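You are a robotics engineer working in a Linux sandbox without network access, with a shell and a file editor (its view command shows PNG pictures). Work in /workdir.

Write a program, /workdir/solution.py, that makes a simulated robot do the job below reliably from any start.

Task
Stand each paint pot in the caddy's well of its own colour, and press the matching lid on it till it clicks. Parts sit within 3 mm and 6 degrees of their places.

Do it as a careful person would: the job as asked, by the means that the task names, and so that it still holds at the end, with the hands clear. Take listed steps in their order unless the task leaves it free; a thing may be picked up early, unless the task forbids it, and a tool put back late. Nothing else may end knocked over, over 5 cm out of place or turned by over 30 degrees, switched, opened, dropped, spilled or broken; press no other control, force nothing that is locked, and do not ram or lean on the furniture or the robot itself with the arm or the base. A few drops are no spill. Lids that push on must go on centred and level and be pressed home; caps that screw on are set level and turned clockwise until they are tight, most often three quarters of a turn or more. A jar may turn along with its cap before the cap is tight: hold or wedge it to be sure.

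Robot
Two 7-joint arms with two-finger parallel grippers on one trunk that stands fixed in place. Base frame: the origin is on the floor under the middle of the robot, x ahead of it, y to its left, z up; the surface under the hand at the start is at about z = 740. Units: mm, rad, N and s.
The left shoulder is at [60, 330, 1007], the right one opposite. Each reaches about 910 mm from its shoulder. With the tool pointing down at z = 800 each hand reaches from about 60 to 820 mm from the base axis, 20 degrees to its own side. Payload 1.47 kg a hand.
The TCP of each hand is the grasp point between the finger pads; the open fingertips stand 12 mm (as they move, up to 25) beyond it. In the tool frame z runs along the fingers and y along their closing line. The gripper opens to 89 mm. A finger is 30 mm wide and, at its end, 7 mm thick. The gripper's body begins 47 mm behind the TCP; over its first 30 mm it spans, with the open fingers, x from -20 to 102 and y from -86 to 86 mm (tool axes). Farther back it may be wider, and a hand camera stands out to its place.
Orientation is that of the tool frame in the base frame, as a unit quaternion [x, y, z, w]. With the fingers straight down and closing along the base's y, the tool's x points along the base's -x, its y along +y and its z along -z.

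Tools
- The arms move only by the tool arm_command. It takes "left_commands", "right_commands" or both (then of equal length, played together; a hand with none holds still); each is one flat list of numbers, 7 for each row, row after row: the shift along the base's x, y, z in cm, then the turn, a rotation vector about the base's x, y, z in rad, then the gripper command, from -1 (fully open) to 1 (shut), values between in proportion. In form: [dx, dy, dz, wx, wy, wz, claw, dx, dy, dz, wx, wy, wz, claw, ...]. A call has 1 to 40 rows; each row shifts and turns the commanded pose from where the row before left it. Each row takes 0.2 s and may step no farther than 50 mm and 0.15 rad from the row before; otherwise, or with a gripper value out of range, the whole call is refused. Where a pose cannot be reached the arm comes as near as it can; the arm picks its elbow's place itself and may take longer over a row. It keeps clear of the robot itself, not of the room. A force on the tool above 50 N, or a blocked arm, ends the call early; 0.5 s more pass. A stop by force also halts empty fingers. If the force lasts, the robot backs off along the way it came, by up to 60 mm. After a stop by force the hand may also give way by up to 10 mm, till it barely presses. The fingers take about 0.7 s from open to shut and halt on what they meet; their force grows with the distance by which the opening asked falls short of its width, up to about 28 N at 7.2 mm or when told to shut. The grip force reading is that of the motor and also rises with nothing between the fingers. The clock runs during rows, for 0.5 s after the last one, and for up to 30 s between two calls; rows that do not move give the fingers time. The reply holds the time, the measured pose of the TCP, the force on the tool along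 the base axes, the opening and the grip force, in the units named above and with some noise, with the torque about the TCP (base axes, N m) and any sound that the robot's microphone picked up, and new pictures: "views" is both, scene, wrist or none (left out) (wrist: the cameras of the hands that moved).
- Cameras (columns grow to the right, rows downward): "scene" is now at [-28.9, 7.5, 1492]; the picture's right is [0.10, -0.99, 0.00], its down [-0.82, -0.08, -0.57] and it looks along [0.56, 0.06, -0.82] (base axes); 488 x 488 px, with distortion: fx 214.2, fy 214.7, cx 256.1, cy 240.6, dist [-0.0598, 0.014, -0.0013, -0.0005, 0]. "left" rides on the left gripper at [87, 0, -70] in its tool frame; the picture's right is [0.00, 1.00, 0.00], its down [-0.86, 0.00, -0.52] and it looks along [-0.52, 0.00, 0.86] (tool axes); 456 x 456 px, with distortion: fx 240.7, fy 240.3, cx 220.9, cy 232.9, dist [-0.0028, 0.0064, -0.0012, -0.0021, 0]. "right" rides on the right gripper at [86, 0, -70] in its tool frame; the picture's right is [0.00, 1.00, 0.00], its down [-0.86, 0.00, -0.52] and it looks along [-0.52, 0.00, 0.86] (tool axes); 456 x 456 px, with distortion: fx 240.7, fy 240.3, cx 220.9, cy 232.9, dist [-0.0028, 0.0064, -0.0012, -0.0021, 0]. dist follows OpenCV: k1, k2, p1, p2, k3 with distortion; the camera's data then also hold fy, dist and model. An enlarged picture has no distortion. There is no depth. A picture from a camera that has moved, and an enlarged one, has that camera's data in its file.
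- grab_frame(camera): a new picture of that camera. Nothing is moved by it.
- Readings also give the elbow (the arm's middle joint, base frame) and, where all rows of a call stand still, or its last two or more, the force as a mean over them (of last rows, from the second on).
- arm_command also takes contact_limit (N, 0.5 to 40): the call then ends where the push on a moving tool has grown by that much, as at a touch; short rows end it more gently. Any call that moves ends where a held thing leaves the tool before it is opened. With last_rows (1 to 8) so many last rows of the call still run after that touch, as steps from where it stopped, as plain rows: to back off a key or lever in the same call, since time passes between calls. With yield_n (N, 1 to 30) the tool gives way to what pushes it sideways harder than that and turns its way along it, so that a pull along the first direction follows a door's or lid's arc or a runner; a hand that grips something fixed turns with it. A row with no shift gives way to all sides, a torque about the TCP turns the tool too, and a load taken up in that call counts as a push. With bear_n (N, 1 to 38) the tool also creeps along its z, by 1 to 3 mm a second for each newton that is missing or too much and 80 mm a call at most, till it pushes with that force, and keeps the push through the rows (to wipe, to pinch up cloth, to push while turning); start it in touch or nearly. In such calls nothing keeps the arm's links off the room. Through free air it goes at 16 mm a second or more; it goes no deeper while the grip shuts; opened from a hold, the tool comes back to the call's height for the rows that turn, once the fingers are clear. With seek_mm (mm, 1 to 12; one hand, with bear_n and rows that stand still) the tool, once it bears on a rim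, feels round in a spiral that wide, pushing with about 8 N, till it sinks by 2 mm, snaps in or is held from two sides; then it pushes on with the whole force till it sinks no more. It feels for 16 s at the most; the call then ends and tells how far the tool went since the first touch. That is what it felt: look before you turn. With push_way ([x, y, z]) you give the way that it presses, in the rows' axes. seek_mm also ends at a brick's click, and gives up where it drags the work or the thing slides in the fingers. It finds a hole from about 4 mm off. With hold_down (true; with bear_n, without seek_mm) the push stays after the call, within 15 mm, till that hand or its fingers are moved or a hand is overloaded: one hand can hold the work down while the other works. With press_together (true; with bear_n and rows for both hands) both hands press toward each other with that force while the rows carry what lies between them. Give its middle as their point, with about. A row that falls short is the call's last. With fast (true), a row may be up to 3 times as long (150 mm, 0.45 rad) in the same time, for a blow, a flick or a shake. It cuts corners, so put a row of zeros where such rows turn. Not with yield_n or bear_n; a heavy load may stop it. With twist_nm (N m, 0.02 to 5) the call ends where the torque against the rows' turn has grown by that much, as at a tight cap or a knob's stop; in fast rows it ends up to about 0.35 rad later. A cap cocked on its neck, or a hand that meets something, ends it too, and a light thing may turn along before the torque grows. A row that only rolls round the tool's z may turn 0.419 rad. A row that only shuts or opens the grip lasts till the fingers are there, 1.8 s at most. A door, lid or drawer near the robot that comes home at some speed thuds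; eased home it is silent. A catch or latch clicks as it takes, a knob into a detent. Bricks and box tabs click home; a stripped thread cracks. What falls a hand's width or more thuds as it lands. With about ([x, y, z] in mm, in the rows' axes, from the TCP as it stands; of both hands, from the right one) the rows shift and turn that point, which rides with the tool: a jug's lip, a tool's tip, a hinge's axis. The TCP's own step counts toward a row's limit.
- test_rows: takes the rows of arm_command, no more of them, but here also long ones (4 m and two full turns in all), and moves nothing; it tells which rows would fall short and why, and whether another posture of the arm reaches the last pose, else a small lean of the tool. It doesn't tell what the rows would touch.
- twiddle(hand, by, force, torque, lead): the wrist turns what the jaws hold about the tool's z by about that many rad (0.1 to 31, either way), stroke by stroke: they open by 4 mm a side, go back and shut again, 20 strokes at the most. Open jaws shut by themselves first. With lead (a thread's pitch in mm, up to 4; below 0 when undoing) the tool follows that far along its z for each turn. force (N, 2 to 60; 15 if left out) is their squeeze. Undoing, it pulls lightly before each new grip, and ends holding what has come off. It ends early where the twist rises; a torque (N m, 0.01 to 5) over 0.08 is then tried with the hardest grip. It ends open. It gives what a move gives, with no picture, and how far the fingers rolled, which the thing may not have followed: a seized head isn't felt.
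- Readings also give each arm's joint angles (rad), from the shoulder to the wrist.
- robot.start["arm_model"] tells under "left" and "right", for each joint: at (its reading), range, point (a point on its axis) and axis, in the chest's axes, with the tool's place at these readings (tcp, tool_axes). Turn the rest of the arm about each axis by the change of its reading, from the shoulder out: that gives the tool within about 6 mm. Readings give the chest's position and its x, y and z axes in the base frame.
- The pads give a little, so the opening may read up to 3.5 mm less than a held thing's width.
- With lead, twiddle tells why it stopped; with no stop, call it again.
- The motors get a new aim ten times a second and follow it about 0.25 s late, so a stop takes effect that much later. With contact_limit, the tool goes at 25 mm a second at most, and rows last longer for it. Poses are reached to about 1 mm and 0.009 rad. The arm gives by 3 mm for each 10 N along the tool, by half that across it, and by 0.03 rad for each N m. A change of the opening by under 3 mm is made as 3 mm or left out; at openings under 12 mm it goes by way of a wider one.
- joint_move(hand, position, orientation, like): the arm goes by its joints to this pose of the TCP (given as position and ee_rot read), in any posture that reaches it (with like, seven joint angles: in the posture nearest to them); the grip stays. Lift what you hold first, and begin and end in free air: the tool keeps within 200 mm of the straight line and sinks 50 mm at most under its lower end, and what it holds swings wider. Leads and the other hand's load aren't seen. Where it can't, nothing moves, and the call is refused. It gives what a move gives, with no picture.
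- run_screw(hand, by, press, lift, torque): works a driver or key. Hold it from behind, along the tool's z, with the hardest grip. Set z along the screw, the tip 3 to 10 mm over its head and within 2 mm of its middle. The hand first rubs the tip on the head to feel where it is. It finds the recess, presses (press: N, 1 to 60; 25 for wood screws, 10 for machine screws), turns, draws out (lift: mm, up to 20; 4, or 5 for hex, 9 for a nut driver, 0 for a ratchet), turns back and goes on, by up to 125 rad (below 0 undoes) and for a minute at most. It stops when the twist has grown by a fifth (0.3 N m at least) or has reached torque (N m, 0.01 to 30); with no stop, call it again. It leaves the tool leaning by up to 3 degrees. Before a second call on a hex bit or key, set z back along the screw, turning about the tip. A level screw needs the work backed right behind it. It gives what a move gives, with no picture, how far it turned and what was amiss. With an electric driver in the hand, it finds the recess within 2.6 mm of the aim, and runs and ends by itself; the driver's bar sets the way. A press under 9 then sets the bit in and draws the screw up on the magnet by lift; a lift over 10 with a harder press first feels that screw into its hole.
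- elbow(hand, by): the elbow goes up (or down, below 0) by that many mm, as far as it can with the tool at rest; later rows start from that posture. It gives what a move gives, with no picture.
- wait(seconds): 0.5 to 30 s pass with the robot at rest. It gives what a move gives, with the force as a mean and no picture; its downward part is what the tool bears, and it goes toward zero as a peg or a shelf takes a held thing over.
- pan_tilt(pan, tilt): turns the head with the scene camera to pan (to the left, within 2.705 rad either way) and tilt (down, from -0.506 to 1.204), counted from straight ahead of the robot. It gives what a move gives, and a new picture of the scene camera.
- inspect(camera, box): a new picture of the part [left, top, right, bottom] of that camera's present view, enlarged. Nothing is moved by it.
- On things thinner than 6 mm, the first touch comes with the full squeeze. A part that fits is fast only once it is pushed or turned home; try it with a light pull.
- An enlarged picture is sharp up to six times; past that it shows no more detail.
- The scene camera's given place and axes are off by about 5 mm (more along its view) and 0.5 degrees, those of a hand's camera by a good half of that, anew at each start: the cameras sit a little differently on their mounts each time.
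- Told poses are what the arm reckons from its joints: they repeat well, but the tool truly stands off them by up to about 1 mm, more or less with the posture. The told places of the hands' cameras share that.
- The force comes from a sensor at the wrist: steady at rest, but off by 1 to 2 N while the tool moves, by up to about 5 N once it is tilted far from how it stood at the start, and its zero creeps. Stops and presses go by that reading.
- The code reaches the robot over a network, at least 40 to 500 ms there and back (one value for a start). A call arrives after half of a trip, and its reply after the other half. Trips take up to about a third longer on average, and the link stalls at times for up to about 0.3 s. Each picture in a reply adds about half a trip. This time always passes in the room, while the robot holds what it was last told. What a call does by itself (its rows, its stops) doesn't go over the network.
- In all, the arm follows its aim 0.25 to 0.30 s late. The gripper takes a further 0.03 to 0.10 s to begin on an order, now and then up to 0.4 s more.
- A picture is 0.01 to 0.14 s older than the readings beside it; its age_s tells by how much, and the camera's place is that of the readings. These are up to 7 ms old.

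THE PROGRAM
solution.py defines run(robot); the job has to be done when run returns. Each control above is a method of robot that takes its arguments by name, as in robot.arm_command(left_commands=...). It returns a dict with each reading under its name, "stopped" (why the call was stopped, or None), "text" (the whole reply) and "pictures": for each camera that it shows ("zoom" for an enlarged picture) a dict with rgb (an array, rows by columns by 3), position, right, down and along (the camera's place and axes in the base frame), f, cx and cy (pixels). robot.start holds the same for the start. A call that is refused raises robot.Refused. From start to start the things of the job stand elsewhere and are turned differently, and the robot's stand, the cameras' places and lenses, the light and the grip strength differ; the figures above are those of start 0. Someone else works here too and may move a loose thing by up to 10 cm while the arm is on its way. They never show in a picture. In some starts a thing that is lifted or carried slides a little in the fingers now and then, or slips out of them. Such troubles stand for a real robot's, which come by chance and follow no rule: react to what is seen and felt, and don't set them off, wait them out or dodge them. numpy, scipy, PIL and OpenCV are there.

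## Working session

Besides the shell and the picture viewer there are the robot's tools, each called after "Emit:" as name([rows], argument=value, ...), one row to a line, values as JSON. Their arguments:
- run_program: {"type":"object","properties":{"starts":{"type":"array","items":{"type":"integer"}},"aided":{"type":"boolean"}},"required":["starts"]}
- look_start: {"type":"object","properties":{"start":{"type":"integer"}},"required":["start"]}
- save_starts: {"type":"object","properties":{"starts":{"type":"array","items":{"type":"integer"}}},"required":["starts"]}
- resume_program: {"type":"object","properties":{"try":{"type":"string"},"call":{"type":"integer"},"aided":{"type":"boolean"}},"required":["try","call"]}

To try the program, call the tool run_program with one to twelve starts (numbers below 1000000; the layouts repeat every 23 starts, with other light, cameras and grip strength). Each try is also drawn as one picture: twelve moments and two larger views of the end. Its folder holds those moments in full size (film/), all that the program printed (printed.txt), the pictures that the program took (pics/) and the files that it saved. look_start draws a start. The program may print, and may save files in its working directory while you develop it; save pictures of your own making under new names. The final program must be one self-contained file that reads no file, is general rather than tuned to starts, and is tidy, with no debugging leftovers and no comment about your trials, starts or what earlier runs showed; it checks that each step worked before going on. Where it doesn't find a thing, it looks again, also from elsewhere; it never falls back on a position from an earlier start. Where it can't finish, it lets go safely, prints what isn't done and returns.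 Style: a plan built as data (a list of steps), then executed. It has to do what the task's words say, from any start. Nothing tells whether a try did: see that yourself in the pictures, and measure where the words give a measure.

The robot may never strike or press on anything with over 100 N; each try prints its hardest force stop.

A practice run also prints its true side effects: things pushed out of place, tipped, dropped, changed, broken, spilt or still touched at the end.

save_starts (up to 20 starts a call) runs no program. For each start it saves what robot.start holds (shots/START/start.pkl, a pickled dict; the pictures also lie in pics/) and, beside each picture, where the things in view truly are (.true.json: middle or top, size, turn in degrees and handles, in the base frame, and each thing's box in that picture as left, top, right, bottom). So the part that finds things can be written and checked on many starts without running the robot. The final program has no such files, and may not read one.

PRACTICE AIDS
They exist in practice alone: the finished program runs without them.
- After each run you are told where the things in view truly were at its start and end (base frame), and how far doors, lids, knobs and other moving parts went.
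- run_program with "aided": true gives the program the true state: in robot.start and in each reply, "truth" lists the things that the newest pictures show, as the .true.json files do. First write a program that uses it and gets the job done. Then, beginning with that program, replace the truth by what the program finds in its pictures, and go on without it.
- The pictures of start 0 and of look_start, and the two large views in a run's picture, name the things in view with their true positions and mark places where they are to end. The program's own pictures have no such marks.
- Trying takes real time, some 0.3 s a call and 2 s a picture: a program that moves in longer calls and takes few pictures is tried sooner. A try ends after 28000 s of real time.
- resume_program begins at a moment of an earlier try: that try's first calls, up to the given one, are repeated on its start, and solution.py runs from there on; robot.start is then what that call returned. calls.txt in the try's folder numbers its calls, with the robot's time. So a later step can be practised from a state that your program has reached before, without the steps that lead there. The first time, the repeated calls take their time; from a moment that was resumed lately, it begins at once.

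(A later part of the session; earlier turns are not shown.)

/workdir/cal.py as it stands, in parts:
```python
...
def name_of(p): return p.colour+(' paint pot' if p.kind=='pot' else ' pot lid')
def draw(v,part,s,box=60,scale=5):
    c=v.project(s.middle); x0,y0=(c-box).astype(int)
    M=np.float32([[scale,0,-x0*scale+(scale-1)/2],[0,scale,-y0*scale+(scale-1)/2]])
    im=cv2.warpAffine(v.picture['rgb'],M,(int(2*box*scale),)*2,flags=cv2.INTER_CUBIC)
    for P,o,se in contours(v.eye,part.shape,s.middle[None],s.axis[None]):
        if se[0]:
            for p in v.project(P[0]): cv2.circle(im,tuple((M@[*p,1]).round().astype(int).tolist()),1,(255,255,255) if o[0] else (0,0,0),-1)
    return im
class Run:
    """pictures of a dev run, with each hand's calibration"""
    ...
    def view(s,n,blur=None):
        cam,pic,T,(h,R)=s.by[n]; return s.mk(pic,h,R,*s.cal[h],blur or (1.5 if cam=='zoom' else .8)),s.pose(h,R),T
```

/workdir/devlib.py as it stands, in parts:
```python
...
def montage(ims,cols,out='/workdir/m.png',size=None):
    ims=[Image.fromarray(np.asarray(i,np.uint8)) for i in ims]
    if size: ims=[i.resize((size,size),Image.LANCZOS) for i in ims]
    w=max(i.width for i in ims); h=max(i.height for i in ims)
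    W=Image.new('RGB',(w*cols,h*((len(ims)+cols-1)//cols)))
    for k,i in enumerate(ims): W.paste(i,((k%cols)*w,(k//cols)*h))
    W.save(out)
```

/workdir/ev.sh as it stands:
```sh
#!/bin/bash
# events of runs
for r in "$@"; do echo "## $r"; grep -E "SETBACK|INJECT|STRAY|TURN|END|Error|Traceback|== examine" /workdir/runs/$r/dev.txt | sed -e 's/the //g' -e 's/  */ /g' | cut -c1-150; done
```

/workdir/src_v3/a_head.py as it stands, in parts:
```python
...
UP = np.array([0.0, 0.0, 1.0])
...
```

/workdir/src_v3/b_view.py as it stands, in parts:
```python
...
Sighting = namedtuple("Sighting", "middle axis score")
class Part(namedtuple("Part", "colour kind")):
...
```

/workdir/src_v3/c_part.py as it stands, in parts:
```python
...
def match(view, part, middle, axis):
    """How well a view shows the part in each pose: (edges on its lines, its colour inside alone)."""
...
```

```bash
cd /workdir; for r in 019_start42 019_start45 019_start27; do echo "## $r"; n=$(grep -n "sit right" runs/$r/dev.txt | head -1 | cut -d: -f1); sed -n "$((n-22)),$((n+1))p" runs/$r/dev.txt | sed -e 's/  */ /g' | cut -c1-170; grep -E "STRAY|== examine" runs/$r/dev.txt | awk -v n=$(sed -n "${n}p" runs/$r/dev.txt | cut -d' ' -f1) '$1>=n' | head -14 | sed -e 's/  */ /g' | cut -c1-170; done
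```

```text
## 019_start42
402 GRIP right 45
404 r a 13 [875.1, -386.0, 839.6] F [1.4, -1.4, -0.9] w 59.2 t 852.6 
405 r a 2 [875.1, -385.3, 842.1] F [1.3, -1.0, -1.1] w 59.2 t 853.9 
405 FIT the purple lid 2 [ 882.8 -378.7 746. ] lean 0.0 score 1.04 err [ 1.8 -0.7 0. ] 0
406 r a 11 ['contact_limit'] [875.1, -383.1, 786.4] F [1.2, -1.2, -0.8] w 59.2 t 857.5 
407 r a 2 [875.0, -383.2, 786.3] F [1.2, -1.1, -1.0] w 59.2 t 859.0 
407 FIT the purple lid 2 [ 881.6 -378.4 746. ] lean 0.0 score 1.01 err [ 0.6 -0.4 0. ] 0
408 r a 4 ['contact_limit'] [873.5, -381.7, 768.9] F [1.5, -1.4, -0.9] w 59.2 t 861.2 
409 r a 1 [873.6, -382.2, 769.6] F [1.8, -1.7, -0.8] w 41.5 t 863.2 
410 r a 5 [873.7, -382.3, 833.1] F [1.5, -1.6, -1.0] w 41.5 t 865.1 
412 r a 15 [600.1, -155.8, 833.9] F [1.0, -1.6, -1.4] w 41.5 t 869.6 
413 r a 2 [600.4, -155.5, 833.9] F [1.4, -1.7, -0.9] w 41.5 t 871.0 
414 FIT the purple lid 4 [ 609.1 -153. 810.6] lean 0.7 score 0.66 err [1.1 0. 0.6] 0
414 CADDY [682.3 -30.2 271.5] 161 []
414 CADDY [682.3 -30.2 271.6] 165 []
415 r a 2 [633.4, -144.7, 832.7] F [1.6, -1.6, -1.3] w 41.5 t 873.9 
416 r a 11 ['contact_limit'] [633.9, -144.7, 813.2] F [0.7, -1.5, -0.2] w 41.5 t 877.1 ['stopped in row 11 (right hand): the force on the tool changed by as much as was a
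416 SHORT 0.8
417 r a 1 [633.8, -144.8, 812.9] F [1.3, -1.4, -1.2] w 50.8 t 878.5 
418 r a 2 [633.4, -144.5, 831.3] F [1.6, -1.6, -1.2] w 50.8 t 879.8 
419 r a 2 [633.5, -144.7, 831.1] F [1.4, -1.4, -1.4] w 50.8 t 881.2 
419 FIT the purple lid 4 [ 642.9 -141.4 805.4] lean 1.4 score 0.89 err [ 1.9 0.6 16.4] 0
419 SETBACK the purple lid doesn't sit right
419 == recover
428 == examine the purple lid [ 641.3 -143.6 789. ]
440 STRAY the purple lid [ 641.3 -140.6 773. ] [ 642. -142.1 789. ] slant 1.9 score 0.68 err [ 1. -0.1 0. ] 0
440 == examine the purple lid [ 875. -301. 755.]
452 STRAY the purple lid [ 830. -286. 779.] [ 831.3 -274.8 784.8] slant 100.0 score 0.38 err [ 190.3 -132.8 -4.2] 0
452 == examine the purple lid [ 902. -145. 755.]
464 STRAY the purple lid [ 860. -160. 758.] [ 823.1 -178.2 745.3] slant 97.9 score 0.47 err [182.1 -36.2 -43.7] 0
476 == examine the purple lid [719. 422. 755.]
488 STRAY the purple lid [719. 422. 761.] [717.1 422.2 756. ] slant 6.0 score 0.61 err [ 76.1 564.2 -33. ] 0
497 == examine the purple lid [722. 428. 755.]
509 STRAY the purple lid [719. 422. 761.] [716.5 422.3 756.1] slant 6.8 score 0.61 err [ 75.5 564.3 -32.9] 0
509 == examine the purple lid [ 641.4 -143.6 789. ]
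523 STRAY the purple lid [ 641.4 -140.6 773. ] [ 642. -142. 789.] slant 2.4 score 0.70 err [ 1. 0. -0.] 0
523 == examine the purple lid [ 875. -301. 755.]
535 STRAY the purple lid [ 830. -286. 779.] [ 824.9 -276.7 752. ] slant 79.8 score 0.43 err [ 183.9 -134.7 -37. ] 0
## 019_start45
161 r a 2 [518.6, 73.2, 838.9] F [-0.4, -0.3, -0.1] w 51.3 t 316.3 
161 FIT the purple pot 2 [516.9 74. 759. ] lean 0.0 score 1.09 err [ 0.9 -1. 0. ] 0
162 r a 6 ['contact_limit'] [517.1, 74.4, 810.1] F [-0.4, 0.1, -0.3] w 51.3 t 318.6 
163 r a 2 [517.2, 74.3, 810.3] F [-0.3, 0.1, -0.2] w 51.3 t 319.8 
163 FIT the purple pot 2 [516.9 74.6 759. ] lean 0.0 score 1.02 err [ 0.9 -0.4 0. ] 0
164 r a 6 ['contact_limit'] [515.7, 74.3, 781.0] F [-0.2, 0.0, -0.2] w 51.3 t 322.1 
165 r a 1 [515.8, 74.1, 781.2] F [-0.2, -0.2, 0.0] w 36.0 t 323.5 
166 r a 5 [516.6, 73.7, 845.5] F [-0.6, -0.3, -0.4] w 36.0 t 325.2 
168 r a 10 [579.3, -143.8, 845.1] F [-0.5, -0.4, -0.5] w 36.0 t 328.3 
169 r a 2 [579.5, -143.8, 845.2] F [-0.3, -0.3, -0.5] w 36.0 t 329.4 
170 FIT the purple pot 4 [ 581.3 -144.8 822.8] lean 0.5 score 0.69 err [ 0.3 -0.8 -0.2] 0
170 CADDY [657. -20.5 270.6] 116 []
170 CADDY [657. -20.5 270.6] 116 []
171 r a 2 [613.0, -131.5, 845.6] F [-0.1, -0.1, -0.3] w 36.0 t 332.0 
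172 r a 24 ['contact_limit'] [613.3, -131.8, 805.1] F [-0.5, -0.6, 0.3] w 36.0 t 336.6 ['stopped in row 19 (right hand): the force on the tool changed by as much as was a
173 r a 3 ['bear_n'] [608.2, -129.6, 793.7] F [-0.9, -8.0, 7.9] w 36.0 t 354.5 ['the right tool went since the first touch: [-5.4, 2.0, 0.2]'] 
173 SHORT 0.3
174 r a 1 [608.2, -129.6, 793.6] F [-0.2, 0.0, -0.1] w 44.1 t 356.1 
175 r a 3 [604.8, -123.8, 823.8] F [-0.1, -0.1, 0.1] w 44.1 t 357.5 
176 r a 1 [609.2, -129.5, 828.8] F [0.0, 0.1, -0.3] w 44.1 t 358.5 
177 r a 2 [609.0, -129.3, 828.6] F [0.0, 0.2, 0.0] w 44.1 t 359.6 
177 FIT the purple pot 4 [ 610.3 -131.1 771.2] lean 0.6 score 0.60 err [ 1.3 -1.1 0.2] 0
177 SETBACK the purple pot doesn't sit right
177 == recover
186 == examine the purple pot [ 331.3 -209.4 759. ]
194 STRAY the purple pot [ 337.3 -209.4 758. ] [ 337.6 -212.1 744.9] slant 138.5 score 0.75 err [-271.4 -82.1 -26.1] 0
194 STRAY the purple pot [ 337.3 -209.4 758. ] [ 335.2 -209.4 749. ] slant 46.0 score 0.70 err [-273.8 -79.4 -22. ] 0
194 == examine the purple pot [ 610.5 -130.9 771. ]
206 STRAY the purple pot [ 607.5 -130.9 767. ] [ 610.9 -133.4 767.2] slant 171.6 score 0.58 err [ 1.9 -3.4 -3.8] 0
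206 STRAY the purple pot [ 607.5 -130.9 767. ] [ 610.7 -132.8 771.2] slant 5.3 score 0.56 err [ 1.7 -2.8 0.2] 0
206 == examine the purple pot [ 650. -139. 755.]
218 STRAY the purple pot [ 611. -130. 791.] [ 619. -130.7 773.4] slant 152.2 score 0.58 err [10. -0.7 2.4] 0
218 STRAY the purple pot [ 611. -130. 791.] [ 618.1 -129.3 778.1] slant 32.2 score 0.55 err [9.1 0.7 7.1] 0
218 STRAY the purple pot [ 614. -133. 767.] [ 609.4 -133.2 766.4] slant 174.0 score 0.59 err [ 0.4 -3.2 -4.6] 0
218 STRAY the purple pot [ 614. -133. 767.] [ 609.1 -132.3 770.8] slant 5.3 score 0.58 err [ 0.1 -2.3 -0.2] 0
218 == examine the purple pot [ 908. -133. 755.]
230 STRAY the purple pot [ 863. -130. 785.] [ 854.4 -120.7 785.1] slant 113.9 score 0.35 err [245.4 9.3 14.1] 0
230 STRAY the purple pot [ 863. -130. 785.] [ 849.6 -118.4 786.9] slant 69.2 score 0.23 err [240.6 11.6 15.9] 0
## 019_start27
41 r a 2 [500.6, 135.4, 839.5] F [0.0, 0.1, -0.1] w 52.0 t 86.5 
41 FIT the yellow pot 2 [501.7 134.1 759. ] lean 0.0 score 1.03 err [-2.3 0.1 0. ] 0
42 r a 6 ['contact_limit'] [502.5, 135.2, 812.1] F [0.0, 0.2, 0.0] w 52.0 t 88.9 
43 r a 2 [502.4, 135.2, 812.3] F [-0.1, 0.2, -0.1] w 52.0 t 90.3 
43 FIT the yellow pot 2 [501.8 134.1 759. ] lean 0.0 score 0.99 err [-2.2 0.1 0. ] 0
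44 r a 6 ['contact_limit'] [501.6, 133.5, 782.0] F [-0.1, 0.2, -0.2] w 52.0 t 92.7 
45 r a 1 [501.7, 133.4, 782.4] F [-0.1, 0.1, 0.0] w 36.0 t 94.2 
46 r a 5 [502.0, 133.6, 846.9] F [0.0, 0.0, -1.0] w 36.0 t 96.0 
48 r a 10 [665.4, -34.7, 846.5] F [0.0, 0.9, -0.7] w 36.0 t 99.1 
49 r a 2 [665.2, -34.8, 846.5] F [0.2, 0.3, -0.6] w 36.0 t 100.3 
50 FIT the yellow pot 4 [666.1 -34.7 823.6] lean 0.4 score 0.70 err [-1.9 1.3 0.6] 0
50 CADDY [666. -62. 286.7] 398 []
50 CADDY [666. -62. 286.7] 398 []
51 r a 2 [697.5, -17.2, 846.2] F [0.1, 0.0, -0.6] w 36.0 t 103.0 
52 r a 24 ['contact_limit'] [698.4, -18.3, 804.7] F [-0.1, -0.1, -0.6] w 36.0 t 107.7 ['stopped in row 19 (right hand): the force on the tool changed by as much as was as
53 r a 3 ['bear_n'] [694.6, -25.3, 794.0] F [-0.5, 3.9, 7.4] w 36.0 t 120.5 ['the right tool went since the first touch: [-4.0, -7.0, -0.2]'] 
53 SHORT 0.1
54 r a 1 [694.3, -25.6, 794.0] F [0.1, 0.2, -0.2] w 44.0 t 122.2 
55 r a 3 [694.5, -31.2, 820.9] F [0.0, 0.3, -0.5] w 44.0 t 123.6 
56 r a 1 [694.6, -25.9, 829.7] F [-0.1, 0.2, -0.4] w 44.0 t 124.6 
57 r a 2 [694.5, -25.9, 829.6] F [-0.1, 0.2, -0.3] w 44.0 t 125.8 
57 FIT the yellow pot 4 [696.1 -23.8 771.7] lean 0.9 score 0.66 err [-0.9 2.2 0.7] 0
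57 SETBACK the yellow pot doesn't sit right
57 == recover
66 == examine the yellow pot [ 426.3 -222.3 759. ]
78 STRAY the yellow pot [ 435.3 -225.3 758. ] [ 434.1 -227.2 744.7] slant 152.2 score 0.81 err [-262.9 -201.2 -26.3] 0
78 STRAY the yellow pot [ 435.3 -225.3 758. ] [ 435.7 -225.4 752.1] slant 33.3 score 0.73 err [-261.3 -199.4 -18.9] 0
78 == examine the yellow pot [694.9 -23.9 771. ]
90 STRAY the yellow pot [664.9 -65.9 761. ] [687.2 -24.7 768.4] slant 155.7 score 0.55 err [-9.8 1.3 -2.6] 0
90 STRAY the yellow pot [664.9 -65.9 761. ] [689.3 -26.2 771.4] slant 21.1 score 0.57 err [-7.7 -0.2 0.4] 0
90 STRAY the yellow pot [694.9 -32.9 764. ] [696.1 -26.4 768.8] slant 8.1 score 0.60 err [-0.9 -0.4 -2.2] 0
90 STRAY the yellow pot [694.9 -32.9 764. ] [696.1 -27.7 765.4] slant 170.7 score 0.60 err [-0.9 -1.7 -5.6] 0
90 == examine the yellow pot [737. -25. 755.]
102 STRAY the yellow pot [710. -70. 764.] [711.2 -87.6 751.1] slant 166.6 score 0.51 err [ 14.2 -61.6 -19.9] 0
102 STRAY the yellow pot [710. -70. 764.] [711.7 -87.2 755.2] slant 12.1 score 0.49 err [ 14.7 -61.2 -15.8] 0
102 STRAY the yellow pot [701. -25. 767.] [688.4 -26.4 771. ] slant 22.8 score 0.65 err [-8.6 -0.4 -0. ] 0
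102 STRAY the yellow pot [701. -25. 767.] [687.9 -26.5 768.9] slant 156.1 score 0.61 err [-9.1 -0.5 -2.1] 0
102 == examine the yellow pot [941. -67. 755.]
```

```bash
cd /workdir; cat cal.py devlib.py t21.py | head -120; for r in runs/019_*; do echo $r $(grep -E "CADDY" $r/dev.txt | sed -n 3,4p | sed -e 's/  */ /g' | cut -c1-110); done
```

```text
from devlib import *
import glob,os
ns=build(*[os.path.basename(f)[:-3] for f in sorted(glob.glob('/workdir/src/[a-z]_*.py'))]); globals().update(ns)
np.set_printoptions(precision=2,suppress=True,linewidth=200)
def part_of(name): return Part(name.split()[0],'lid' if 'lid' in name else 'pot')
def name_of(p): return p.colour+(' paint pot' if p.kind=='pot' else ' pot lid')
def draw(v,part,s,box=60,scale=5):
    c=v.project(s.middle); x0,y0=(c-box).astype(int)
    M=np.float32([[scale,0,-x0*scale+(scale-1)/2],[0,scale,-y0*scale+(scale-1)/2]])
    im=cv2.warpAffine(v.picture['rgb'],M,(int(2*box*scale),)*2,flags=cv2.INTER_CUBIC)
    for P,o,se in contours(v.eye,part.shape,s.middle[None],s.axis[None]):
        if se[0]:
            for p in v.project(P[0]): cv2.circle(im,tuple((M@[*p,1]).round().astype(int).tolist()),1,(255,255,255) if o[0] else (0,0,0),-1)
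    return im
class Run:
    """pictures of a dev run, with each hand's calibration"""
    def __init__(s,run):
        s.L=logs(run); s.cal={}; s.by={}; last=None
        for n,cam,pic,T,R in s.L:
            if cam in('left','right'): last=(cam,R)
            s.by[n]=(cam,pic,T,last)
        for h in('left','right'):
            E=[e for e in s.L if e[1]==h][:3]
            if len(E)<3: continue
            tint=table_tint(E[0][2]); V=[s.mk(e[2],h,e[4],tint,np.zeros(6),.8) for e in E]; p=E[0][2]; c=p['position']+p['along']*0
            cad=spot_caddy(V[:1],c[:2]-130,c[:2]+130); cad,m,_=fit_caddy(V,cad,True); s.cal[h]=(tint,m); s.caddy=cad
    def pose(s,h,R): return Pose(np.array(R[h+'_position']),Rotation.from_quat(R[h+'_ee_rot']).as_matrix())
    def mk(s,pic,h,R,tint,m,blur):
        P=s.pose(h,R); return View(pic,tint,m,blur).without([P.place(c) for c in hand_bodies(R[h+'_width'])[2:]])
    def view(s,n,blur=None):
        cam,pic,T,(h,R)=s.by[n]; return s.mk(pic,h,R,*s.cal[h],blur or (1.5 if cam=='zoom' else .8)),s.pose(h,R),T
import pickle,numpy as np,cv2,time
from PIL import Image
def build(*parts):
    ns={}; exec(''.join(open(f'/workdir/src/{p}.py').read() for p in parts),ns); return ns
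def logs(run):
    f=open(f'/workdir/runs/{run}/log.pkl','rb'); out=[]
    while True:
        try: out.append(pickle.load(f))
        except EOFError: break
    return out[0] if len(out)==1 else out
def montage(ims,cols,out='/workdir/m.png',size=None):
    ims=[Image.fromarray(np.asarray(i,np.uint8)) for i in ims]
    if size: ims=[i.resize((size,size),Image.LANCZOS) for i in ims]
    w=max(i.width for i in ims); h=max(i.height for i in ims)
    W=Image.new('RGB',(w*cols,h*((len(ims)+cols-1)//cols)))
    for k,i in enumerate(ims): W.paste(i,((k%cols)*w,(k//cols)*h))
    W.save(out)
# replay every examine of the given runs with the present code
from cal import *
import sys,re
for run in sys.argv[1:]:
    R=Run(run); seen_=set(); seated=set(); cur=None; L=open(f'runs/{run}/dev.txt').read().split('\n')
    for i,l in enumerate(L):
        m=re.match(r'\d+ == (stand_pot|put_lid_on) (\w+)',l)
        if m:
            p=Part(m[2],'pot' if m[1]=='stand_pot' else 'lid'); seated=set(PARTS[:PARTS.index(p)])
        m=re.match(r'(\d+) == examine the (\w+) (\w+) \[(.*)\]',l)
        if m: cur=(int(m[1]),Part(m[2],m[3]),np.array(m[4].split(),float))
        m=re.match(r'(\d+) STRAY',l)
        if m and cur:
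            n0,part,spot=cur; n=int(m[1]); cur=None
            key=(part,tuple((spot[:2]/25).round()),tuple(R.by[n][2][name_of(part)]['centre']))
            if key in seen_: continue
            seen_.add(key)
            room=Room(); room.caddy=R.caddy; room.seated=seated
            ks=[k for k in R.by if n0<k<=n]; views=[R.view(k)[0] for k in ks if R.by[k][0]!='zoom']; zooms=[R.view(k)[0] for k in ks if R.by[k][0]=='zoom']; T=R.by[n][2][name_of(part)]
            a=thickest_paint(room.unexplained(views,part.colour),part.colour,spot); b=thickest_paint(views,part.colour,spot)
            S=[s for s0 in [a]+[b]*int(np.linalg.norm(a-b)>5) for s in fit_stray(zooms,part,s0)]
            ok=[s for s in S if s.score>CLOSE_UP[part.kind] and room.is_possible(part,s)]
            near=np.linalg.norm((spot-T['centre'])[:2])<60
            if ok:
                s=max(ok,key=lambda s:s.score); e=np.linalg.norm(s.middle-T['centre']); sl=np.degrees(np.arccos(s.axis[2]))
                print(run[4:],n,part.colour,part.kind,'BAD' if e>3 or abs(sl-T['tilt'])>8 else 'ok','err %.1f slant %.0f/%d'%(e,sl,T['tilt']),[round(float(q.score),2) for q in S],flush=True)
            else: print(run[4:],n,part.colour,part.kind,'MISSED' if near else 'none',[round(float(q.score),2) for q in S],flush=True)
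runs/019_start27 18 CADDY [666.8 -63.2 285.4] 1120 [-1.8 0.3 1.8 0. 0. -0. ] 29 CADDY [665.1 -62. 286.6] 1015 [-2.4 2.5 -3.7 -0. -0. 0. ]
runs/019_start29 18 CADDY [738.2 -77.3 269.9] 998 [ 2.4 1.4 -7. -0. 0. 0. ] 29 CADDY [737.6 -77.8 269.5] 1039 [-1.8 -2.4 0.3 0. 0. -0. ]
runs/019_start31 18 CADDY [658.6 180.6 269.9] 1068 [-0.5 -0.3 4.2 0. -0. -0. ] 29 CADDY [658.4 180.2 270. ] 987 [-0.7 -2.1 -1. 0. 0. 0. ]
runs/019_start42 18 CADDY [682. -28.3 271.4] 1073 [-1. -2.4 0.1 0. -0. 0. ] 29 CADDY [682.5 -29.8 271.5] 1110 [-1.3 -0.2 -0.1 -0. 0. 0. ]
runs/019_start45 18 CADDY [658.8 -20.6 269.9] 1084 [-2.5 0.4 1. 0. -0. -0. ] 29 CADDY [658.7 -20.3 270.6] 1102 [ 1.3 3.3 -0.9 0. -0. 0. ]
runs/019_start47 18 CADDY [627.6 -43.9 262.4] 1109 [-0.1 2.8 -0.3 0. 0. 0. ] 29 CADDY [627.8 -43.2 262.2] 1084 [ 2.8 -1.3 6.7 0. 0. -0. ]
```

```bash
cd /workdir; cat > t23.py <<'E'
from cal import *
R=Run('019_start42'); ims=[]
p=Part('purple','lid')
v,P,T=R.view(419); t=np.array(T[name_of(p)]['centre'],float)
ims.append(cv2.resize((v.picture['rgb']*(0.5+0.5*v.open[...,None])).astype(np.uint8),(600,600)))
ims.append(draw(v,p,Sighting(np.array([642.9,-141.4,805.4]),UP,0),75,4))
ims.append(draw(v,p,Sighting(t+[1,0,0],UP,0),75,4))
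for m in ([642.9,-141.4,805.4],t+[1,0,0],t+[1.5,.5,0]): print(match(v,p,np.array([m],float),UP[None]))
montage(ims,3)
E
python t23.py; for r in 019_start29 019_start27; do echo "## $r"; for n in $(grep -n "SETBACK.*go into" runs/$r/dev.txt | cut -d: -f1); do sed -n "$((n-34)),$((n))p" runs/$r/dev.txt | grep -E "FIT|CADDY|SHORT|INJECT|SETBACK|GRIP|since" | sed -e 's/  */ /g' | cut -c1-130 | uniq | tail -12; echo; done; done
```

```text
(array([0.68]), array([0.98]))
(array([0.43]), array([0.46]))
(array([0.49]), array([0.48]))
## 019_start29
154 GRIP right 0
159 FIT the purple pot 2 [590.1 4.6 759. ] lean 0.0 score 1.09 err [-1.9 -1.4 0. ] 0
161 FIT the purple pot 2 [590.5 4.7 759. ] lean 0.0 score 1.06 err [-1.5 -1.3 0. ] 0
168 FIT the purple pot 4 [ 660. -195.2 822.3] lean 1.0 score 0.67 err [-1. -0.2 -0.7] 1
168 CADDY [737.8 -78.6 269.5] 140 []
170 SHORT -0.2
173 FIT the purple pot 4 [ 693.1 -189.4 770.6] lean 0.5 score 0.62 err [-0.9 -0.4 -0.4] 0
173 GRIP right 5
176 FIT the blue pot 2 [458.9 171.5 759. ] lean 0.0 score 1.13 err [-1.1 -0.5 0. ] 0
178 FIT the blue pot 2 [459.1 171.9 759. ] lean 0.0 score 1.09 err [-0.9 -0.1 0. ] 0
181 SETBACK the blue pot doesn't go into its place

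267 FIT the green pot 2 [426.1 2.2 759. ] lean 0.0 score 1.03 err [-1.9 -1.8 0. ] 0
269 FIT the green pot 2 [426.1 2. 759. ] lean 0.0 score 1.00 err [-1.9 -2. 0. ] 0
276 FIT the green pot 4 [ 750.2 -119.8 823.4] lean 0.3 score 0.70 err [-0.8 0.2 0.4] 0
276 CADDY [737.7 -77.4 269.5] 209 []
278 SHORT 0.4
281 FIT the green pot 4 [ 780.9 -111.3 771.3] lean 1.7 score 0.69 err [-2.1 -1.3 0.3] 0
281 GRIP right 20
284 FIT the yellow lid 2 [ 658.2 -293.7 746. ] lean 0.0 score 1.20 err [-0.8 -0.7 0. ] 0
286 FIT the yellow lid 2 [ 657.5 -294. 746. ] lean 0.0 score 1.14 err [-1.5 -1. 0. ] 0
289 SETBACK the yellow lid doesn't go into its place

418 FIT the orange lid 4 [720.9 -3.4 809. ] lean 0.4 score 0.71 err [-1.1 -0.4 -1. ] 0
418 CADDY [737.3 -76.9 269.5] 182 []
418 CADDY [737.3 -76.9 269.5] 188 []
420 SHORT -0.3
423 FIT the orange lid 4 [757.8 12.3 788.8] lean 0.6 score 0.66 err [-0.2 0.3 -0.2] 0
432 GRIP right 10
435 FIT the red lid 2 [ 539.1 -272.8 746. ] lean 0.0 score 1.17 err [0.1 0.2 0. ] 0
437 FIT the red lid 2 [ 538.2 -273.4 746. ] lean 0.0 score 1.13 err [-0.8 -0.4 0. ] 0
440 INJECT caddy 74.92629362676885
440 SETBACK the red lid doesn't go into its place

## 019_start27
900 r a 3 ['bear_n'] [643.2, -186.4, 813.7] F [1.6, 1.8, 6.5] w 41.2 t 2010.7 ['the right tool went since the first touch: [-2.5, 
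900 SHORT 6.1
906 FIT the purple lid 4 [ 613.2 -193.8 810.4] lean 0.2 score 0.71 err [-2.8 1.2 0.4] 179
906 CADDY [658.3 -66.6 286.1] 128 []
906 CADDY [658.3 -66.6 286.1] 126 []
909 r a 3 ['bear_n'] [649.2, -184.4, 813.8] F [-0.5, 5.3, 5.7] w 41.2 t 2038.7 ['the right tool went since the first touch: [3.0, 
909 SHORT 7.0
915 FIT the purple lid 4 [ 613.1 -195. 810.4] lean 0.1 score 0.70 err [-1.9 1. -0.6] 179
915 CADDY [658.3 -66.9 286.1] 125 []
918 r a 3 ['bear_n'] [648.7, -185.7, 813.5] F [-0.7, 4.5, 5.5] w 41.2 t 2066.2 ['the right tool went since the first touch: [3.3, 
918 SHORT 6.6
918 SETBACK the purple lid doesn't go into its place

1009 CADDY [658.7 -66.8 286.2] 108 []
1012 r a 3 ['bear_n'] [652.9, -184.2, 814.4] F [-0.9, 3.6, 5.4] w 42.0 t 2272.6 ['the right tool went since the first touch: [3.4,
1012 SHORT 7.3
1018 FIT the purple lid 4 [ 613.7 -194.7 810.6] lean 0.6 score 0.70 err [-2.3 1.3 0.6] 180
1018 CADDY [658.5 -66.8 286.2] 112 []
1021 r a 3 ['bear_n'] [652.4, -185.2, 814.1] F [-1.7, 4.0, 7.0] w 41.5 t 2299.7 ['the right tool went since the first touch: [3.3,
1021 SHORT 7.0
1027 FIT the purple lid 4 [ 613.3 -194.2 811. ] lean 0.7 score 0.69 err [-1.7 0.8 1. ] 179
1027 CADDY [658.4 -66.9 286.2] 113 []
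1030 r a 3 ['bear_n'] [651.3, -184.4, 813.9] F [-1.6, 3.4, 6.6] w 41.5 t 2326.8 ['the right tool went since the first touch: [2.8,
1030 SHORT 7.5
1030 SETBACK the purple lid doesn't go into its place
```

View /workdir/m.png

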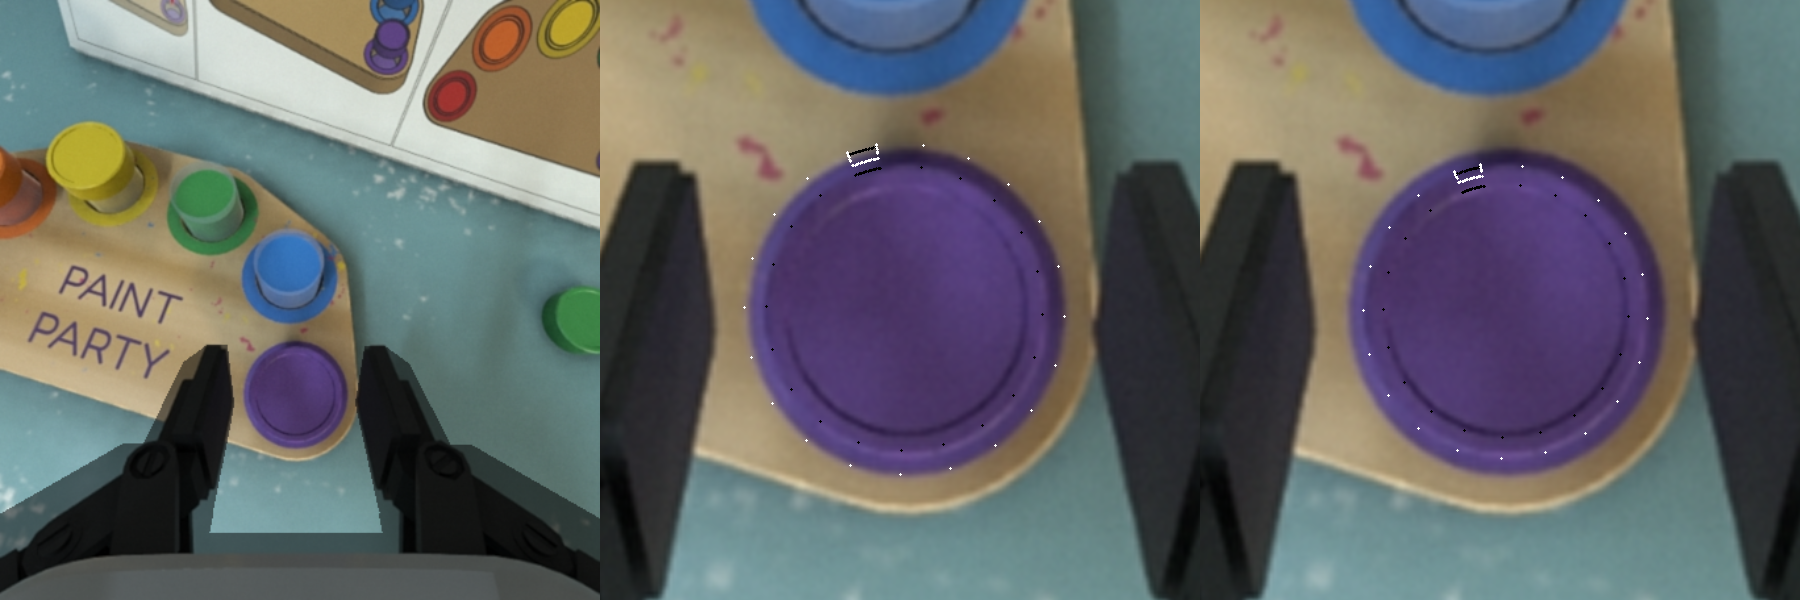

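```bash
cd /workdir; ./ev.sh 019_start27 | awk '$1>740' | head -40; ./ev.sh 019_start31 | grep -A3 "INJECT drop purple lid"; grep -B6 -A2 "INJECT drop the purple lid" runs/019_start31/dev.txt | sed -e 's/  */ /g' | cut -c1-140; for r in runs/019_*; do grep END $r/dev.txt; done
```

```text
750 INJECT flip purple lid
754 SETBACK injected drop of purple lid
764 == examine purple lid [464. -45.3 746. ]
776 STRAY purple lid [467. -45.3 758. ] [465.3 -45.9 746.1] slant 177.6 score 1.09 err [-1.7 1.1 0.1] 180
776 TURN right [34.2 63. ] [-11. -0. 22.8]
789 == examine purple lid [460. -60. 804.2]
801 STRAY purple lid [463. -99. 761.] [ 460.8 -105.5 745.7] slant 177.4 score 1.08 err [-1.2 0.5 -0.3] 180
801 TURN left [-20.5 63. ] [-11. 0. 22.8]
817 == examine purple lid [420. -80. 802.3]
832 STRAY purple lid [456. -41. 758.] [459.4 -29.4 747.7] slant 177.9 score 1.05 err [-2.6 1.6 1.7] 180
832 TURN right [31.6 59. ] [-11. 0. 19.8]
846 == examine purple lid [440. -40. 817.4]
858 STRAY purple lid [452. -76. 761.] [451.5 -80. 747.5] slant 176.5 score 1.07 err [-1.5 2. 1.5] 180
858 TURN right [27.7 62.7] [-11. -0. 19.8]
861 SETBACK something is in way of right hand
879 INJECT caddy 43.203909135760426
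918 SETBACK purple lid doesn't go into its place
936 == examine purple lid [ 398.1 -421.5 746. ]
948 STRAY purple lid [ 401.1 -421.5 758. ] [ 399.1 -420.7 746.1] slant 176.7 score 1.04 err [-1.9 1.3 0.1] 180
948 TURN left [-33.8 63. ] [-11. -0. 22.8]
963 == examine purple lid [400. -80. 796.6]
978 STRAY purple lid [445. -35. 809.] [498.7 -47.6 745.7] slant 178.8 score 0.38 err [-1.3 3.4 -0.3] 180
978 SETBACK purple lid isn't where it was put down
1030 SETBACK purple lid doesn't go into its place
1056 INJECT drop blue lid
1059 SETBACK injected drop of blue lid
1068 == examine blue lid [ 730.1 -232.3 746. ]
1080 STRAY blue lid [ 730.1 -232.3 758. ] [ 729.9 -232.2 744.6] slant 178.1 score 1.10 err [-2.1 0.8 -1.4] 180
1080 TURN right [72.9 61.1] [-11. -0. 19.8]
1093 == examine blue lid [ 640. -340. 808.8]
1105 STRAY blue lid [ 646. -370. 758.] [ 644.9 -372.4 746. ] slant 2.2 score 0.96 err [-2.1 1.6 -0. ] 0
1169 END real 7931 cpu 724 mem 287
1169 END real 7931 cpu 724 mem 287
639 END real 3518 cpu 211 mem 272
809 END real 3957 cpu 322 mem 284
877 END real 5095 cpu 345 mem 278
764 END real 4301 cpu 388 mem 266
611 END real 3287 cpu 215 mem 285
```

```bash
cd /workdir; grep -h -B1 -E "bear_n" runs/01[4579]_*/dev.txt | grep -v "^--" | sed -e 's/  */ /g' -e 's/the force on the tool.*//' -e "s/'the right tool went since the first touch//" -e "s/'the left tool went since the first touch//" | cut -c1-125 | head -40; echo; grep -h SHORT runs/01[4579]_*/dev.txt | awk '{print int($3+100.5)-100}' | sort -n | uniq -c
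```

```text
241 l a 10 ['contact_limit'] [728.8, 76.9, 819.0] F [0.5, 0.1, 0.7] w 42.4 t 533.6 ['stopped in row 10 (left hand): 
242 l a 3 ['bear_n'] [732.8, 79.2, 818.1] F [-0.6, 1.6, 7.9] w 42.4 t 550.9 [: [3.3, 2.3, -0.7]'] 
249 l a 10 ['contact_limit'] [730.8, 76.5, 818.6] F [0.3, 0.1, 0.7] w 42.4 t 560.6 ['stopped in row 10 (left hand): 
250 l a 3 ['bear_n'] [734.1, 79.1, 817.4] F [-1.0, 1.8, 8.2] w 42.4 t 577.8 [: [3.0, 2.3, -0.7]'] 
257 l a 10 ['contact_limit'] [730.9, 76.8, 817.5] F [0.4, -0.1, 0.8] w 42.4 t 586.9 ['stopped in row 10 (left hand): 
258 l a 3 ['bear_n'] [734.1, 79.3, 817.0] F [-0.9, 1.3, 8.3] w 42.4 t 604.1 [: [3.2, 2.4, -0.6]'] 
265 l a 10 ['contact_limit'] [728.2, 77.5, 817.7] F [0.2, 0.0, 0.2] w 42.4 t 612.7 ['stopped in row 9 (left hand): 
266 l a 3 ['bear_n'] [732.1, 78.8, 816.6] F [-1.3, 0.7, 7.8] w 42.4 t 629.9 [: [3.2, 1.7, -0.3]'] 
386 l a 10 ['contact_limit'] [730.1, 76.5, 817.9] F [0.7, -0.7, 1.0] w 42.4 t 899.4 ['stopped in row 10 (left hand): 
387 l a 3 ['bear_n'] [734.5, 78.6, 816.9] F [-0.2, 1.3, 8.1] w 42.0 t 916.7 [: [3.3, 1.8, -0.8]'] 
394 l a 9 ['contact_limit'] [730.6, 77.5, 817.1] F [0.5, -0.7, 0.7] w 42.0 t 925.3 ['stopped in row 9 (left hand): 
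395 l a 3 ['bear_n'] [735.3, 79.6, 816.3] F [-0.7, 1.6, 8.5] w 42.0 t 942.5 [: [3.4, 1.8, -0.7]'] 
402 l a 10 ['contact_limit'] [731.0, 75.9, 816.5] F [0.5, -0.8, 0.9] w 42.0 t 951.1 ['stopped in row 10 (left hand): 
403 l a 3 ['bear_n'] [735.3, 78.8, 815.9] F [-0.2, 1.2, 7.6] w 41.6 t 968.4 [: [3.3, 2.4, -0.5]'] 
410 l a 10 ['contact_limit'] [732.3, 76.3, 816.1] F [0.0, -0.7, 0.7] w 41.6 t 977.3 ['stopped in row 10 (left hand): 
411 l a 3 ['bear_n'] [735.6, 78.4, 815.8] F [-0.1, 1.6, 8.4] w 41.6 t 994.6 [: [3.4, 1.7, -0.2]'] 
144 l a 22 ['contact_limit'] [708.0, 61.1, 800.7] F [0.0, -0.6, -0.3] w 35.6 t 306.8 ['stopped in row 22 (left hand): 
145 l a 3 ['bear_n'] [702.8, 62.7, 800.3] F [0.3, -0.3, -0.4] w 35.6 t 315.8 [: [-5.0, 1.6, -0.4]', 'stopped in row 3 (left h
99 l a 22 ['contact_limit'] [703.0, 115.6, 806.6] F [-0.6, 0.1, 0.2] w 36.0 t 217.7 ['stopped in row 20 (left hand): 
100 l a 3 ['bear_n'] [702.4, 115.4, 795.2] F [-0.5, 1.0, 0.4] w 36.0 t 220.8 [: [-0.6, -0.3, -11.4]', 'stopped in row 3 (left
346 l a 11 ['contact_limit'] [726.3, 4.2, 818.8] F [-0.9, 0.3, 1.7] w 41.7 t 662.3 ['stopped in row 9 (left hand): 
347 l a 3 ['bear_n'] [725.6, 4.7, 812.1] F [-5.6, -1.3, 9.6] w 41.7 t 680.4 [: [-0.7, 0.7, -0.2]'] 
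52 r a 24 ['contact_limit'] [698.4, -18.3, 804.7] F [-0.1, -0.1, -0.6] w 36.0 t 107.7 ['stopped in row 19 (right hand): 
53 r a 3 ['bear_n'] [694.6, -25.3, 794.0] F [-0.5, 3.9, 7.4] w 36.0 t 120.5 [: [-4.0, -7.0, -0.2]'] 
703 r a 12 ['contact_limit'] [653.5, 24.2, 816.8] F [0.0, 1.9, -0.1] w 42.5 t 1601.4 ['stopped in row 10 (right hand): 
704 r a 3 ['bear_n'] [650.6, 23.2, 810.5] F [6.4, 2.1, 8.1] w 42.5 t 1619.2 [: [-3.6, -1.1, 0.3]'] 
899 r a 12 ['contact_limit'] [645.7, -185.9, 815.3] F [0.0, 2.2, -0.6] w 41.5 t 1993.3 ['stopped in row 8 (right hand): 
900 r a 3 ['bear_n'] [643.2, -186.4, 813.7] F [1.6, 1.8, 6.5] w 41.2 t 2010.7 [: [-2.5, -0.5, -1.2]'] 
908 r a 11 ['contact_limit'] [645.2, -185.7, 814.0] F [-0.3, 2.4, -1.0] w 41.2 t 2021.3 ['stopped in row 9 (right hand): 
909 r a 3 ['bear_n'] [649.2, -184.4, 813.8] F [-0.5, 5.3, 5.7] w 41.2 t 2038.7 [: [3.0, 0.6, -0.2]'] 
917 r a 11 ['contact_limit'] [645.6, -185.2, 814.0] F [-0.2, 2.4, -1.1] w 41.2 t 2048.9 ['stopped in row 9 (right hand): 
918 r a 3 ['bear_n'] [648.7, -185.7, 813.5] F [-0.7, 4.5, 5.5] w 41.2 t 2066.2 [: [3.3, -0.1, -0.1]'] 
1002 r a 12 ['contact_limit'] [649.2, -185.1, 815.4] F [-0.4, 1.8, -0.4] w 42.5 t 2227.6 ['stopped in row 9 (right hand): 
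1003 r a 3 ['bear_n'] [653.7, -184.0, 814.6] F [-1.5, 3.2, 6.7] w 42.0 t 2245.1 [: [3.1, 0.7, -0.5]'] 
1011 r a 11 ['contact_limit'] [648.6, -184.7, 814.5] F [-0.5, 1.9, -0.6] w 42.0 t 2255.1 ['stopped in row 9 (right hand): 
1012 r a 3 ['bear_n'] [652.9, -184.2, 814.4] F [-0.9, 3.6, 5.4] w 42.0 t 2272.6 [: [3.4, 0.1, -0.2]'] 
1020 r a 11 ['contact_limit'] [648.1, -185.4, 814.4] F [-0.8, 1.8, -0.4] w 42.0 t 2282.3 ['stopped in row 9 (right hand): 
1021 r a 3 ['bear_n'] [652.4, -185.2, 814.1] F [-1.7, 4.0, 7.0] w 41.5 t 2299.7 [: [3.3, 0.2, -0.2]'] 
1029 r a 11 ['contact_limit'] [647.9, -185.4, 814.3] F [-0.4, 1.9, -0.5] w 41.5 t 2309.4 ['stopped in row 8 (right hand): 
1030 r a 3 ['bear_n'] [651.3, -184.4, 813.9] F [-1.6, 3.4, 6.6] w 41.5 t 2326.8 [: [2.8, 0.5, -0.1]'] 

      1 -3
      4 -2
     35 -1
    213 0
     83 1
     11 2
      2 3
      3 4
      3 5
      4 6
      5 7
      1 8
      1 11
      1 29
      2 52
      1 53
```

```bash
cd /workdir; awk '$1>=776 && $1<=789' runs/019_start27/dev.txt | sed -e 's/  */ /g' | cut -c1-130; for r in runs/01[5-9]_*; do grep -E "STRAY.*lid|TURN|== examine.*lid" $r/dev.txt | grep -A2 TURN | grep -A1 "examine.*lid" | grep -v "^--" | paste - - | sed -e 's/  */ /g' | awk -v r=${r#runs/} '{print r,$0}' | sed -E 's/ [0-9]+ == examine the//; s/[0-9]+ STRAY.*slant/slant/' | cut -c1-130; done
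```

```text
776 STRAY the purple lid [467. -45.3 758. ] [465.3 -45.9 746.1] slant 177.6 score 1.09 err [-1.7 1.1 0.1] 180
776 == choose_turn the purple lid
776 TURN right [34.2 63. ] [-11. -0. 22.8]
778 r a 12 [451.1, -53.9, 829.2] F [-0.5, 2.1, -0.2] w 56.8 t 1750.8 
779 r a 13 ['contact_limit'] [452.5, -54.2, 766.8] F [-0.4, 2.4, -0.1] w 56.8 t 1754.2 
780 r a 1 [452.5, -53.8, 767.1] F [0.4, 2.5, 2.4] w 42.0 t 1755.5 
781 r a 1 [452.5, -53.8, 767.1] F [0.0, 2.5, 0.4] w 42.0 t 1756.5 
782 r a 5 [452.6, -54.0, 833.1] F [-0.4, 2.3, -0.3] w 42.0 t 1758.3 
783 r a 2 [452.6, -53.9, 832.8] F [-0.5, 2.2, -0.3] w 42.0 t 1759.6 
784 FIT the purple lid 4 [465.3 -46.8 810.7] lean 177.1 score 0.73 err [-2.7 0.2 -0.3] 180
784 == set_down
786 r a 18 [457.9, -34.1, 868.9] F [-0.5, 2.0, -1.0] w 42.0 t 1765.2 
787 r a 27 ['contact_limit'] [457.5, -34.2, 803.8] F [-0.5, 2.1, -0.9] w 42.0 t 1771.5 
787 SHORT -0.5
788 r a 1 [457.5, -34.2, 803.9] F [-0.5, 2.2, -0.9] w 50.8 t 1772.7 
789 r a 5 [457.7, -34.2, 866.2] F [-0.4, 2.2, -1.1] w 50.8 t 1774.5 
789 == examine the purple lid [460. -60. 804.2]
015_start12 yellow lid [374.2 132.5 746. ]	slant 2.5 score 1.09 err [ 0.2 -1.7 -0. ] 0
015_start12 green lid [500. -80. 746.1]	slant 3.6 score 1.05 err [-0.5 -0.1 0.4] 0
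015_start13 orange lid [614. 584. 755.]	slant 91.7 score 0.49 err [124.2 572.1 -29.2] 0
015_start13 orange lid [400. 160. 746.2]	slant 1.2 score 1.06 err [-0.5 -0.7 -0.3] 0
015_start14 red lid [ 525.3 -362.6 746. ]	slant 177.8 score 1.18 err [ 0.2 1.1 -1.3] 180
015_start14 red lid [ 540. -380. 802.3]	slant 2.5 score 1.09 err [ 1.1 1.6 -0.9] 0
015_start14 green lid [ 640. -360. 746.4]	slant 4.0 score 0.98 err [1.3 1.6 0.7] 0
015_start15 orange lid [605. 8. 755.]	slant 3.2 score 0.97 err [ 1.4 -0.6 -0.7] 0
015_start15 orange lid [ 440. -140. 746.]	slant 3.5 score 1.06 err [ 0.6 -1.8 -0.1] 0
015_start15 purple lid [420. 80. 746.3]	slant 3.2 score 0.94 err [ 1.5 -1.1 -0.4] 0
015_start16 purple lid [659. -10. 755.]	slant 2.1 score 1.00 err [-1. -0.4 -0. ] 0
015_start16 purple lid [460. 0. 746.4]	slant 2.9 score 1.00 err [-1.2 -0.7 0.3] 0
015_start16 blue lid [460. -40. 746.4]	slant 173.7 score 1.02 err [-0.6 -1.2 -1.2] 0
015_start16 blue lid [460. -60. 796.3]	slant 176.9 score 1.00 err [-0.3 -0.9 -1. ] 180
015_start17 yellow lid [617. -37. 755.]	slant 0.3 score 1.13 err [-1.2 0.1 0.1] 0
015_start17 yellow lid [480. 20. 746.2]	slant 3.4 score 1.10 err [-0.9 -0.5 -0.3] 0
015_start17 orange lid [440. 40. 804.1]	slant 1.0 score 0.94 err [-0.4 -0.9 0.2] 0
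017_start18 orange lid [ 500.7 -404.8 746. ]	slant 2.6 score 1.04 err [-0.8 -1.3 -0.5] 0
017_start18 red lid [460. 100. 746.3]	slant 2.5 score 1.02 err [ 0. -0.8 0.4] 0
017_start19 orange lid [635. 11. 755.]	slant 3.6 score 0.93 err [ 0.9 -0.9 -0.1] 0
017_start19 orange lid [480. 20. 746.1]	slant 10.7 score 1.05 err [ 0.6 0.2 -0.7] 0
017_start19 orange lid [480. 20. 746.1]	slant 10.8 score 1.04 err [ 0.6 -0.6 -0.3] 0
017_start19 orange lid [480. 20. 746.3]	slant 3.9 score 1.07 err [ 0.2 -0.9 0.7] 0
017_start19 red lid [ 500. -180. 747.8]	slant 5.3 score 1.08 err [ 0.8 -0.2 0.1] 0
017_start20 orange lid [ 578. -121. 755.]	slant 3.9 score 0.99 err [-0.4 0.7 0. ] 0
017_start20 orange lid [ 440. -180. 746.2]	slant 1.4 score 1.08 err [0.2 0.4 0.6] 0
017_start20 purple lid [440. 80. 804.1]	slant 3.7 score 1.00 err [ 0.4 0.8 -0.3] 0
017_start21 yellow lid [740. 158. 755.]	slant 41.9 score 1.03 err [-0.9 -0.2 0.1] 43
017_start21 yellow lid [640. 320. 746.4]	slant 3.5 score 1.11 err [-1.3 -0.7 -0.2] 0
017_start21 orange lid [400. 220. 747.6]	slant 2.6 score 1.11 err [-1.6 -0.6 0.1] 0
017_start21 orange lid [560. -60. 765.6]	slant 179.0 score 1.23 err [-1.6 0.2 -1. ] 180
017_start21 orange lid [580. -60. 802.4]	slant 178.6 score 1.23 err [-0.9 -0.2 -1.2] 180
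017_start21 orange lid [480. -60. 803.]	slant 1.9 score 1.14 err [-0.8 0.2 0.5] 0
017_start22 blue lid [460. 40. 746.]	slant 1.4 score 0.97 err [-0.4 1.4 0.1] 0
017_start22 green lid [460. -60. 808.9]	slant 0.3 score 1.02 err [0.4 0.8 1. ] 0
017_start23 yellow lid [421.1 -52. 746. ]	slant 175.5 score 1.20 err [0.8 0.1 1.2] 180
017_start23 yellow lid [ 400. -240. 802.7]	slant 178.9 score 1.19 err [ 0.8 -0.1 0. ] 180
017_start23 yellow lid [460. 240. 803.3]	slant 177.4 score 1.22 err [-1. -0.3 -0.4] 180
017_start23 yellow lid [ 400. -240. 803.1]	slant 1.6 score 1.11 err [0.6 0.9 0.3] 0
017_start23 purple lid [ 400. -140. 746.3]	slant 4.5 score 1.01 err [0.4 0.5 0.1] 0
017_start24 red lid [590. 41. 755.]	slant 35.6 score 0.51 err [ 25.6 30.3 -21.6] 38
017_start24 green lid [440. 0. 746.]	slant 3.7 score 1.05 err [-0.3 0.4 0.6] 0
017_start25 orange lid [734. 137. 755.]	slant 37.4 score 0.92 err [ 0.9 -0.2 -0.3] 39
017_start25 orange lid [620. 260. 747.4]	slant 2.3 score 1.06 err [ 1.1 -0.9 0.2] 0
017_start25 red lid [ 580. -240. 746.9]	slant 6.0 score 1.10 err [ 0.3 -0.7 0.5] 0
018_start24 red lid [440. 40. 746.2]	slant 2.2 score 1.05 err [-0.5 -0. 0.3] 0
019_start27 purple lid [464. -45.3 746. ]	slant 177.6 score 1.09 err [-1.7 1.1 0.1] 180
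019_start27 purple lid [460. -60. 804.2]	slant 177.4 score 1.08 err [-1.2 0.5 -0.3] 180
019_start27 purple lid [420. -80. 802.3]	slant 177.9 score 1.05 err [-2.6 1.6 1.7] 180
019_start27 purple lid [440. -40. 817.4]	slant 176.5 score 1.07 err [-1.5 2. 1.5] 180
019_start27 purple lid [ 398.1 -421.5 746. ]	slant 176.7 score 1.04 err [-1.9 1.3 0.1] 180
019_start27 purple lid [400. -80. 796.6]	slant 178.8 score 0.38 err [-1.3 3.4 -0.3] 180
019_start27 blue lid [ 640. -340. 808.8]	slant 2.2 score 0.96 err [-2.1 1.6 -0. ] 0
019_start29 yellow lid [ 398.9 -425.9 746. ]	slant 3.5 score 1.13 err [-0.3 -0.5 0.7] 0
019_start29 orange lid [ 540. -420. 802.4]	slant 1.8 score 1.11 err [-1.1 -0.4 0.6] 0
019_start29 blue lid [540. -40. 746.1]	slant 4.3 score 1.09 err [-0.8 -0.7 0.5] 0
019_start31 purple lid [613.9 69.1 789. ]	slant 35.8 score 0.50 err [574.7 436.3 742.5] 94
019_start31 blue lid [640. -80. 747.8]	slant 5.7 score 1.03 err [1. 0.1 0.9] 0
019_start42 orange lid [ 393.8 -132.4 746. ]	slant 177.9 score 1.21 err [ 1.2 0.5 -1.1] 180
019_start42 orange lid [ 400. -120. 803.]	slant 0.1 score 1.10 err [ 1.2 -0.2 0. ] 0
019_start42 blue lid [ 600. -300. 807.4]	slant 179.5 score 1.14 err [ 0.7 0.4 -0.9] 180
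019_start42 blue lid [ 440. -120. 796.1]	slant 178.1 score 1.15 err [ 1. 0.8 -1. ] 180
019_start42 blue lid [460. -80. 809.2]	slant 0.3 score 1.04 err [1.1 1. 0. ] 0
019_start45 red lid [ 612.5 -374.3 746. ]	slant 2.6 score 1.01 err [ 0.3 -0.4 -0.2] 0
019_start47 orange lid [575. 50. 755.]	slant 1.4 score 0.95 err [ 0.3 0.4 -0.3] 0
019_start47 orange lid [480. 160. 746.3]	slant 0.5 score 1.04 err [-0.5 0.3 0.3] 0
019_start47 blue lid [440. 20. 746.]	slant 3.4 score 0.98 err [-0.3 0.2 0.5] 0
```

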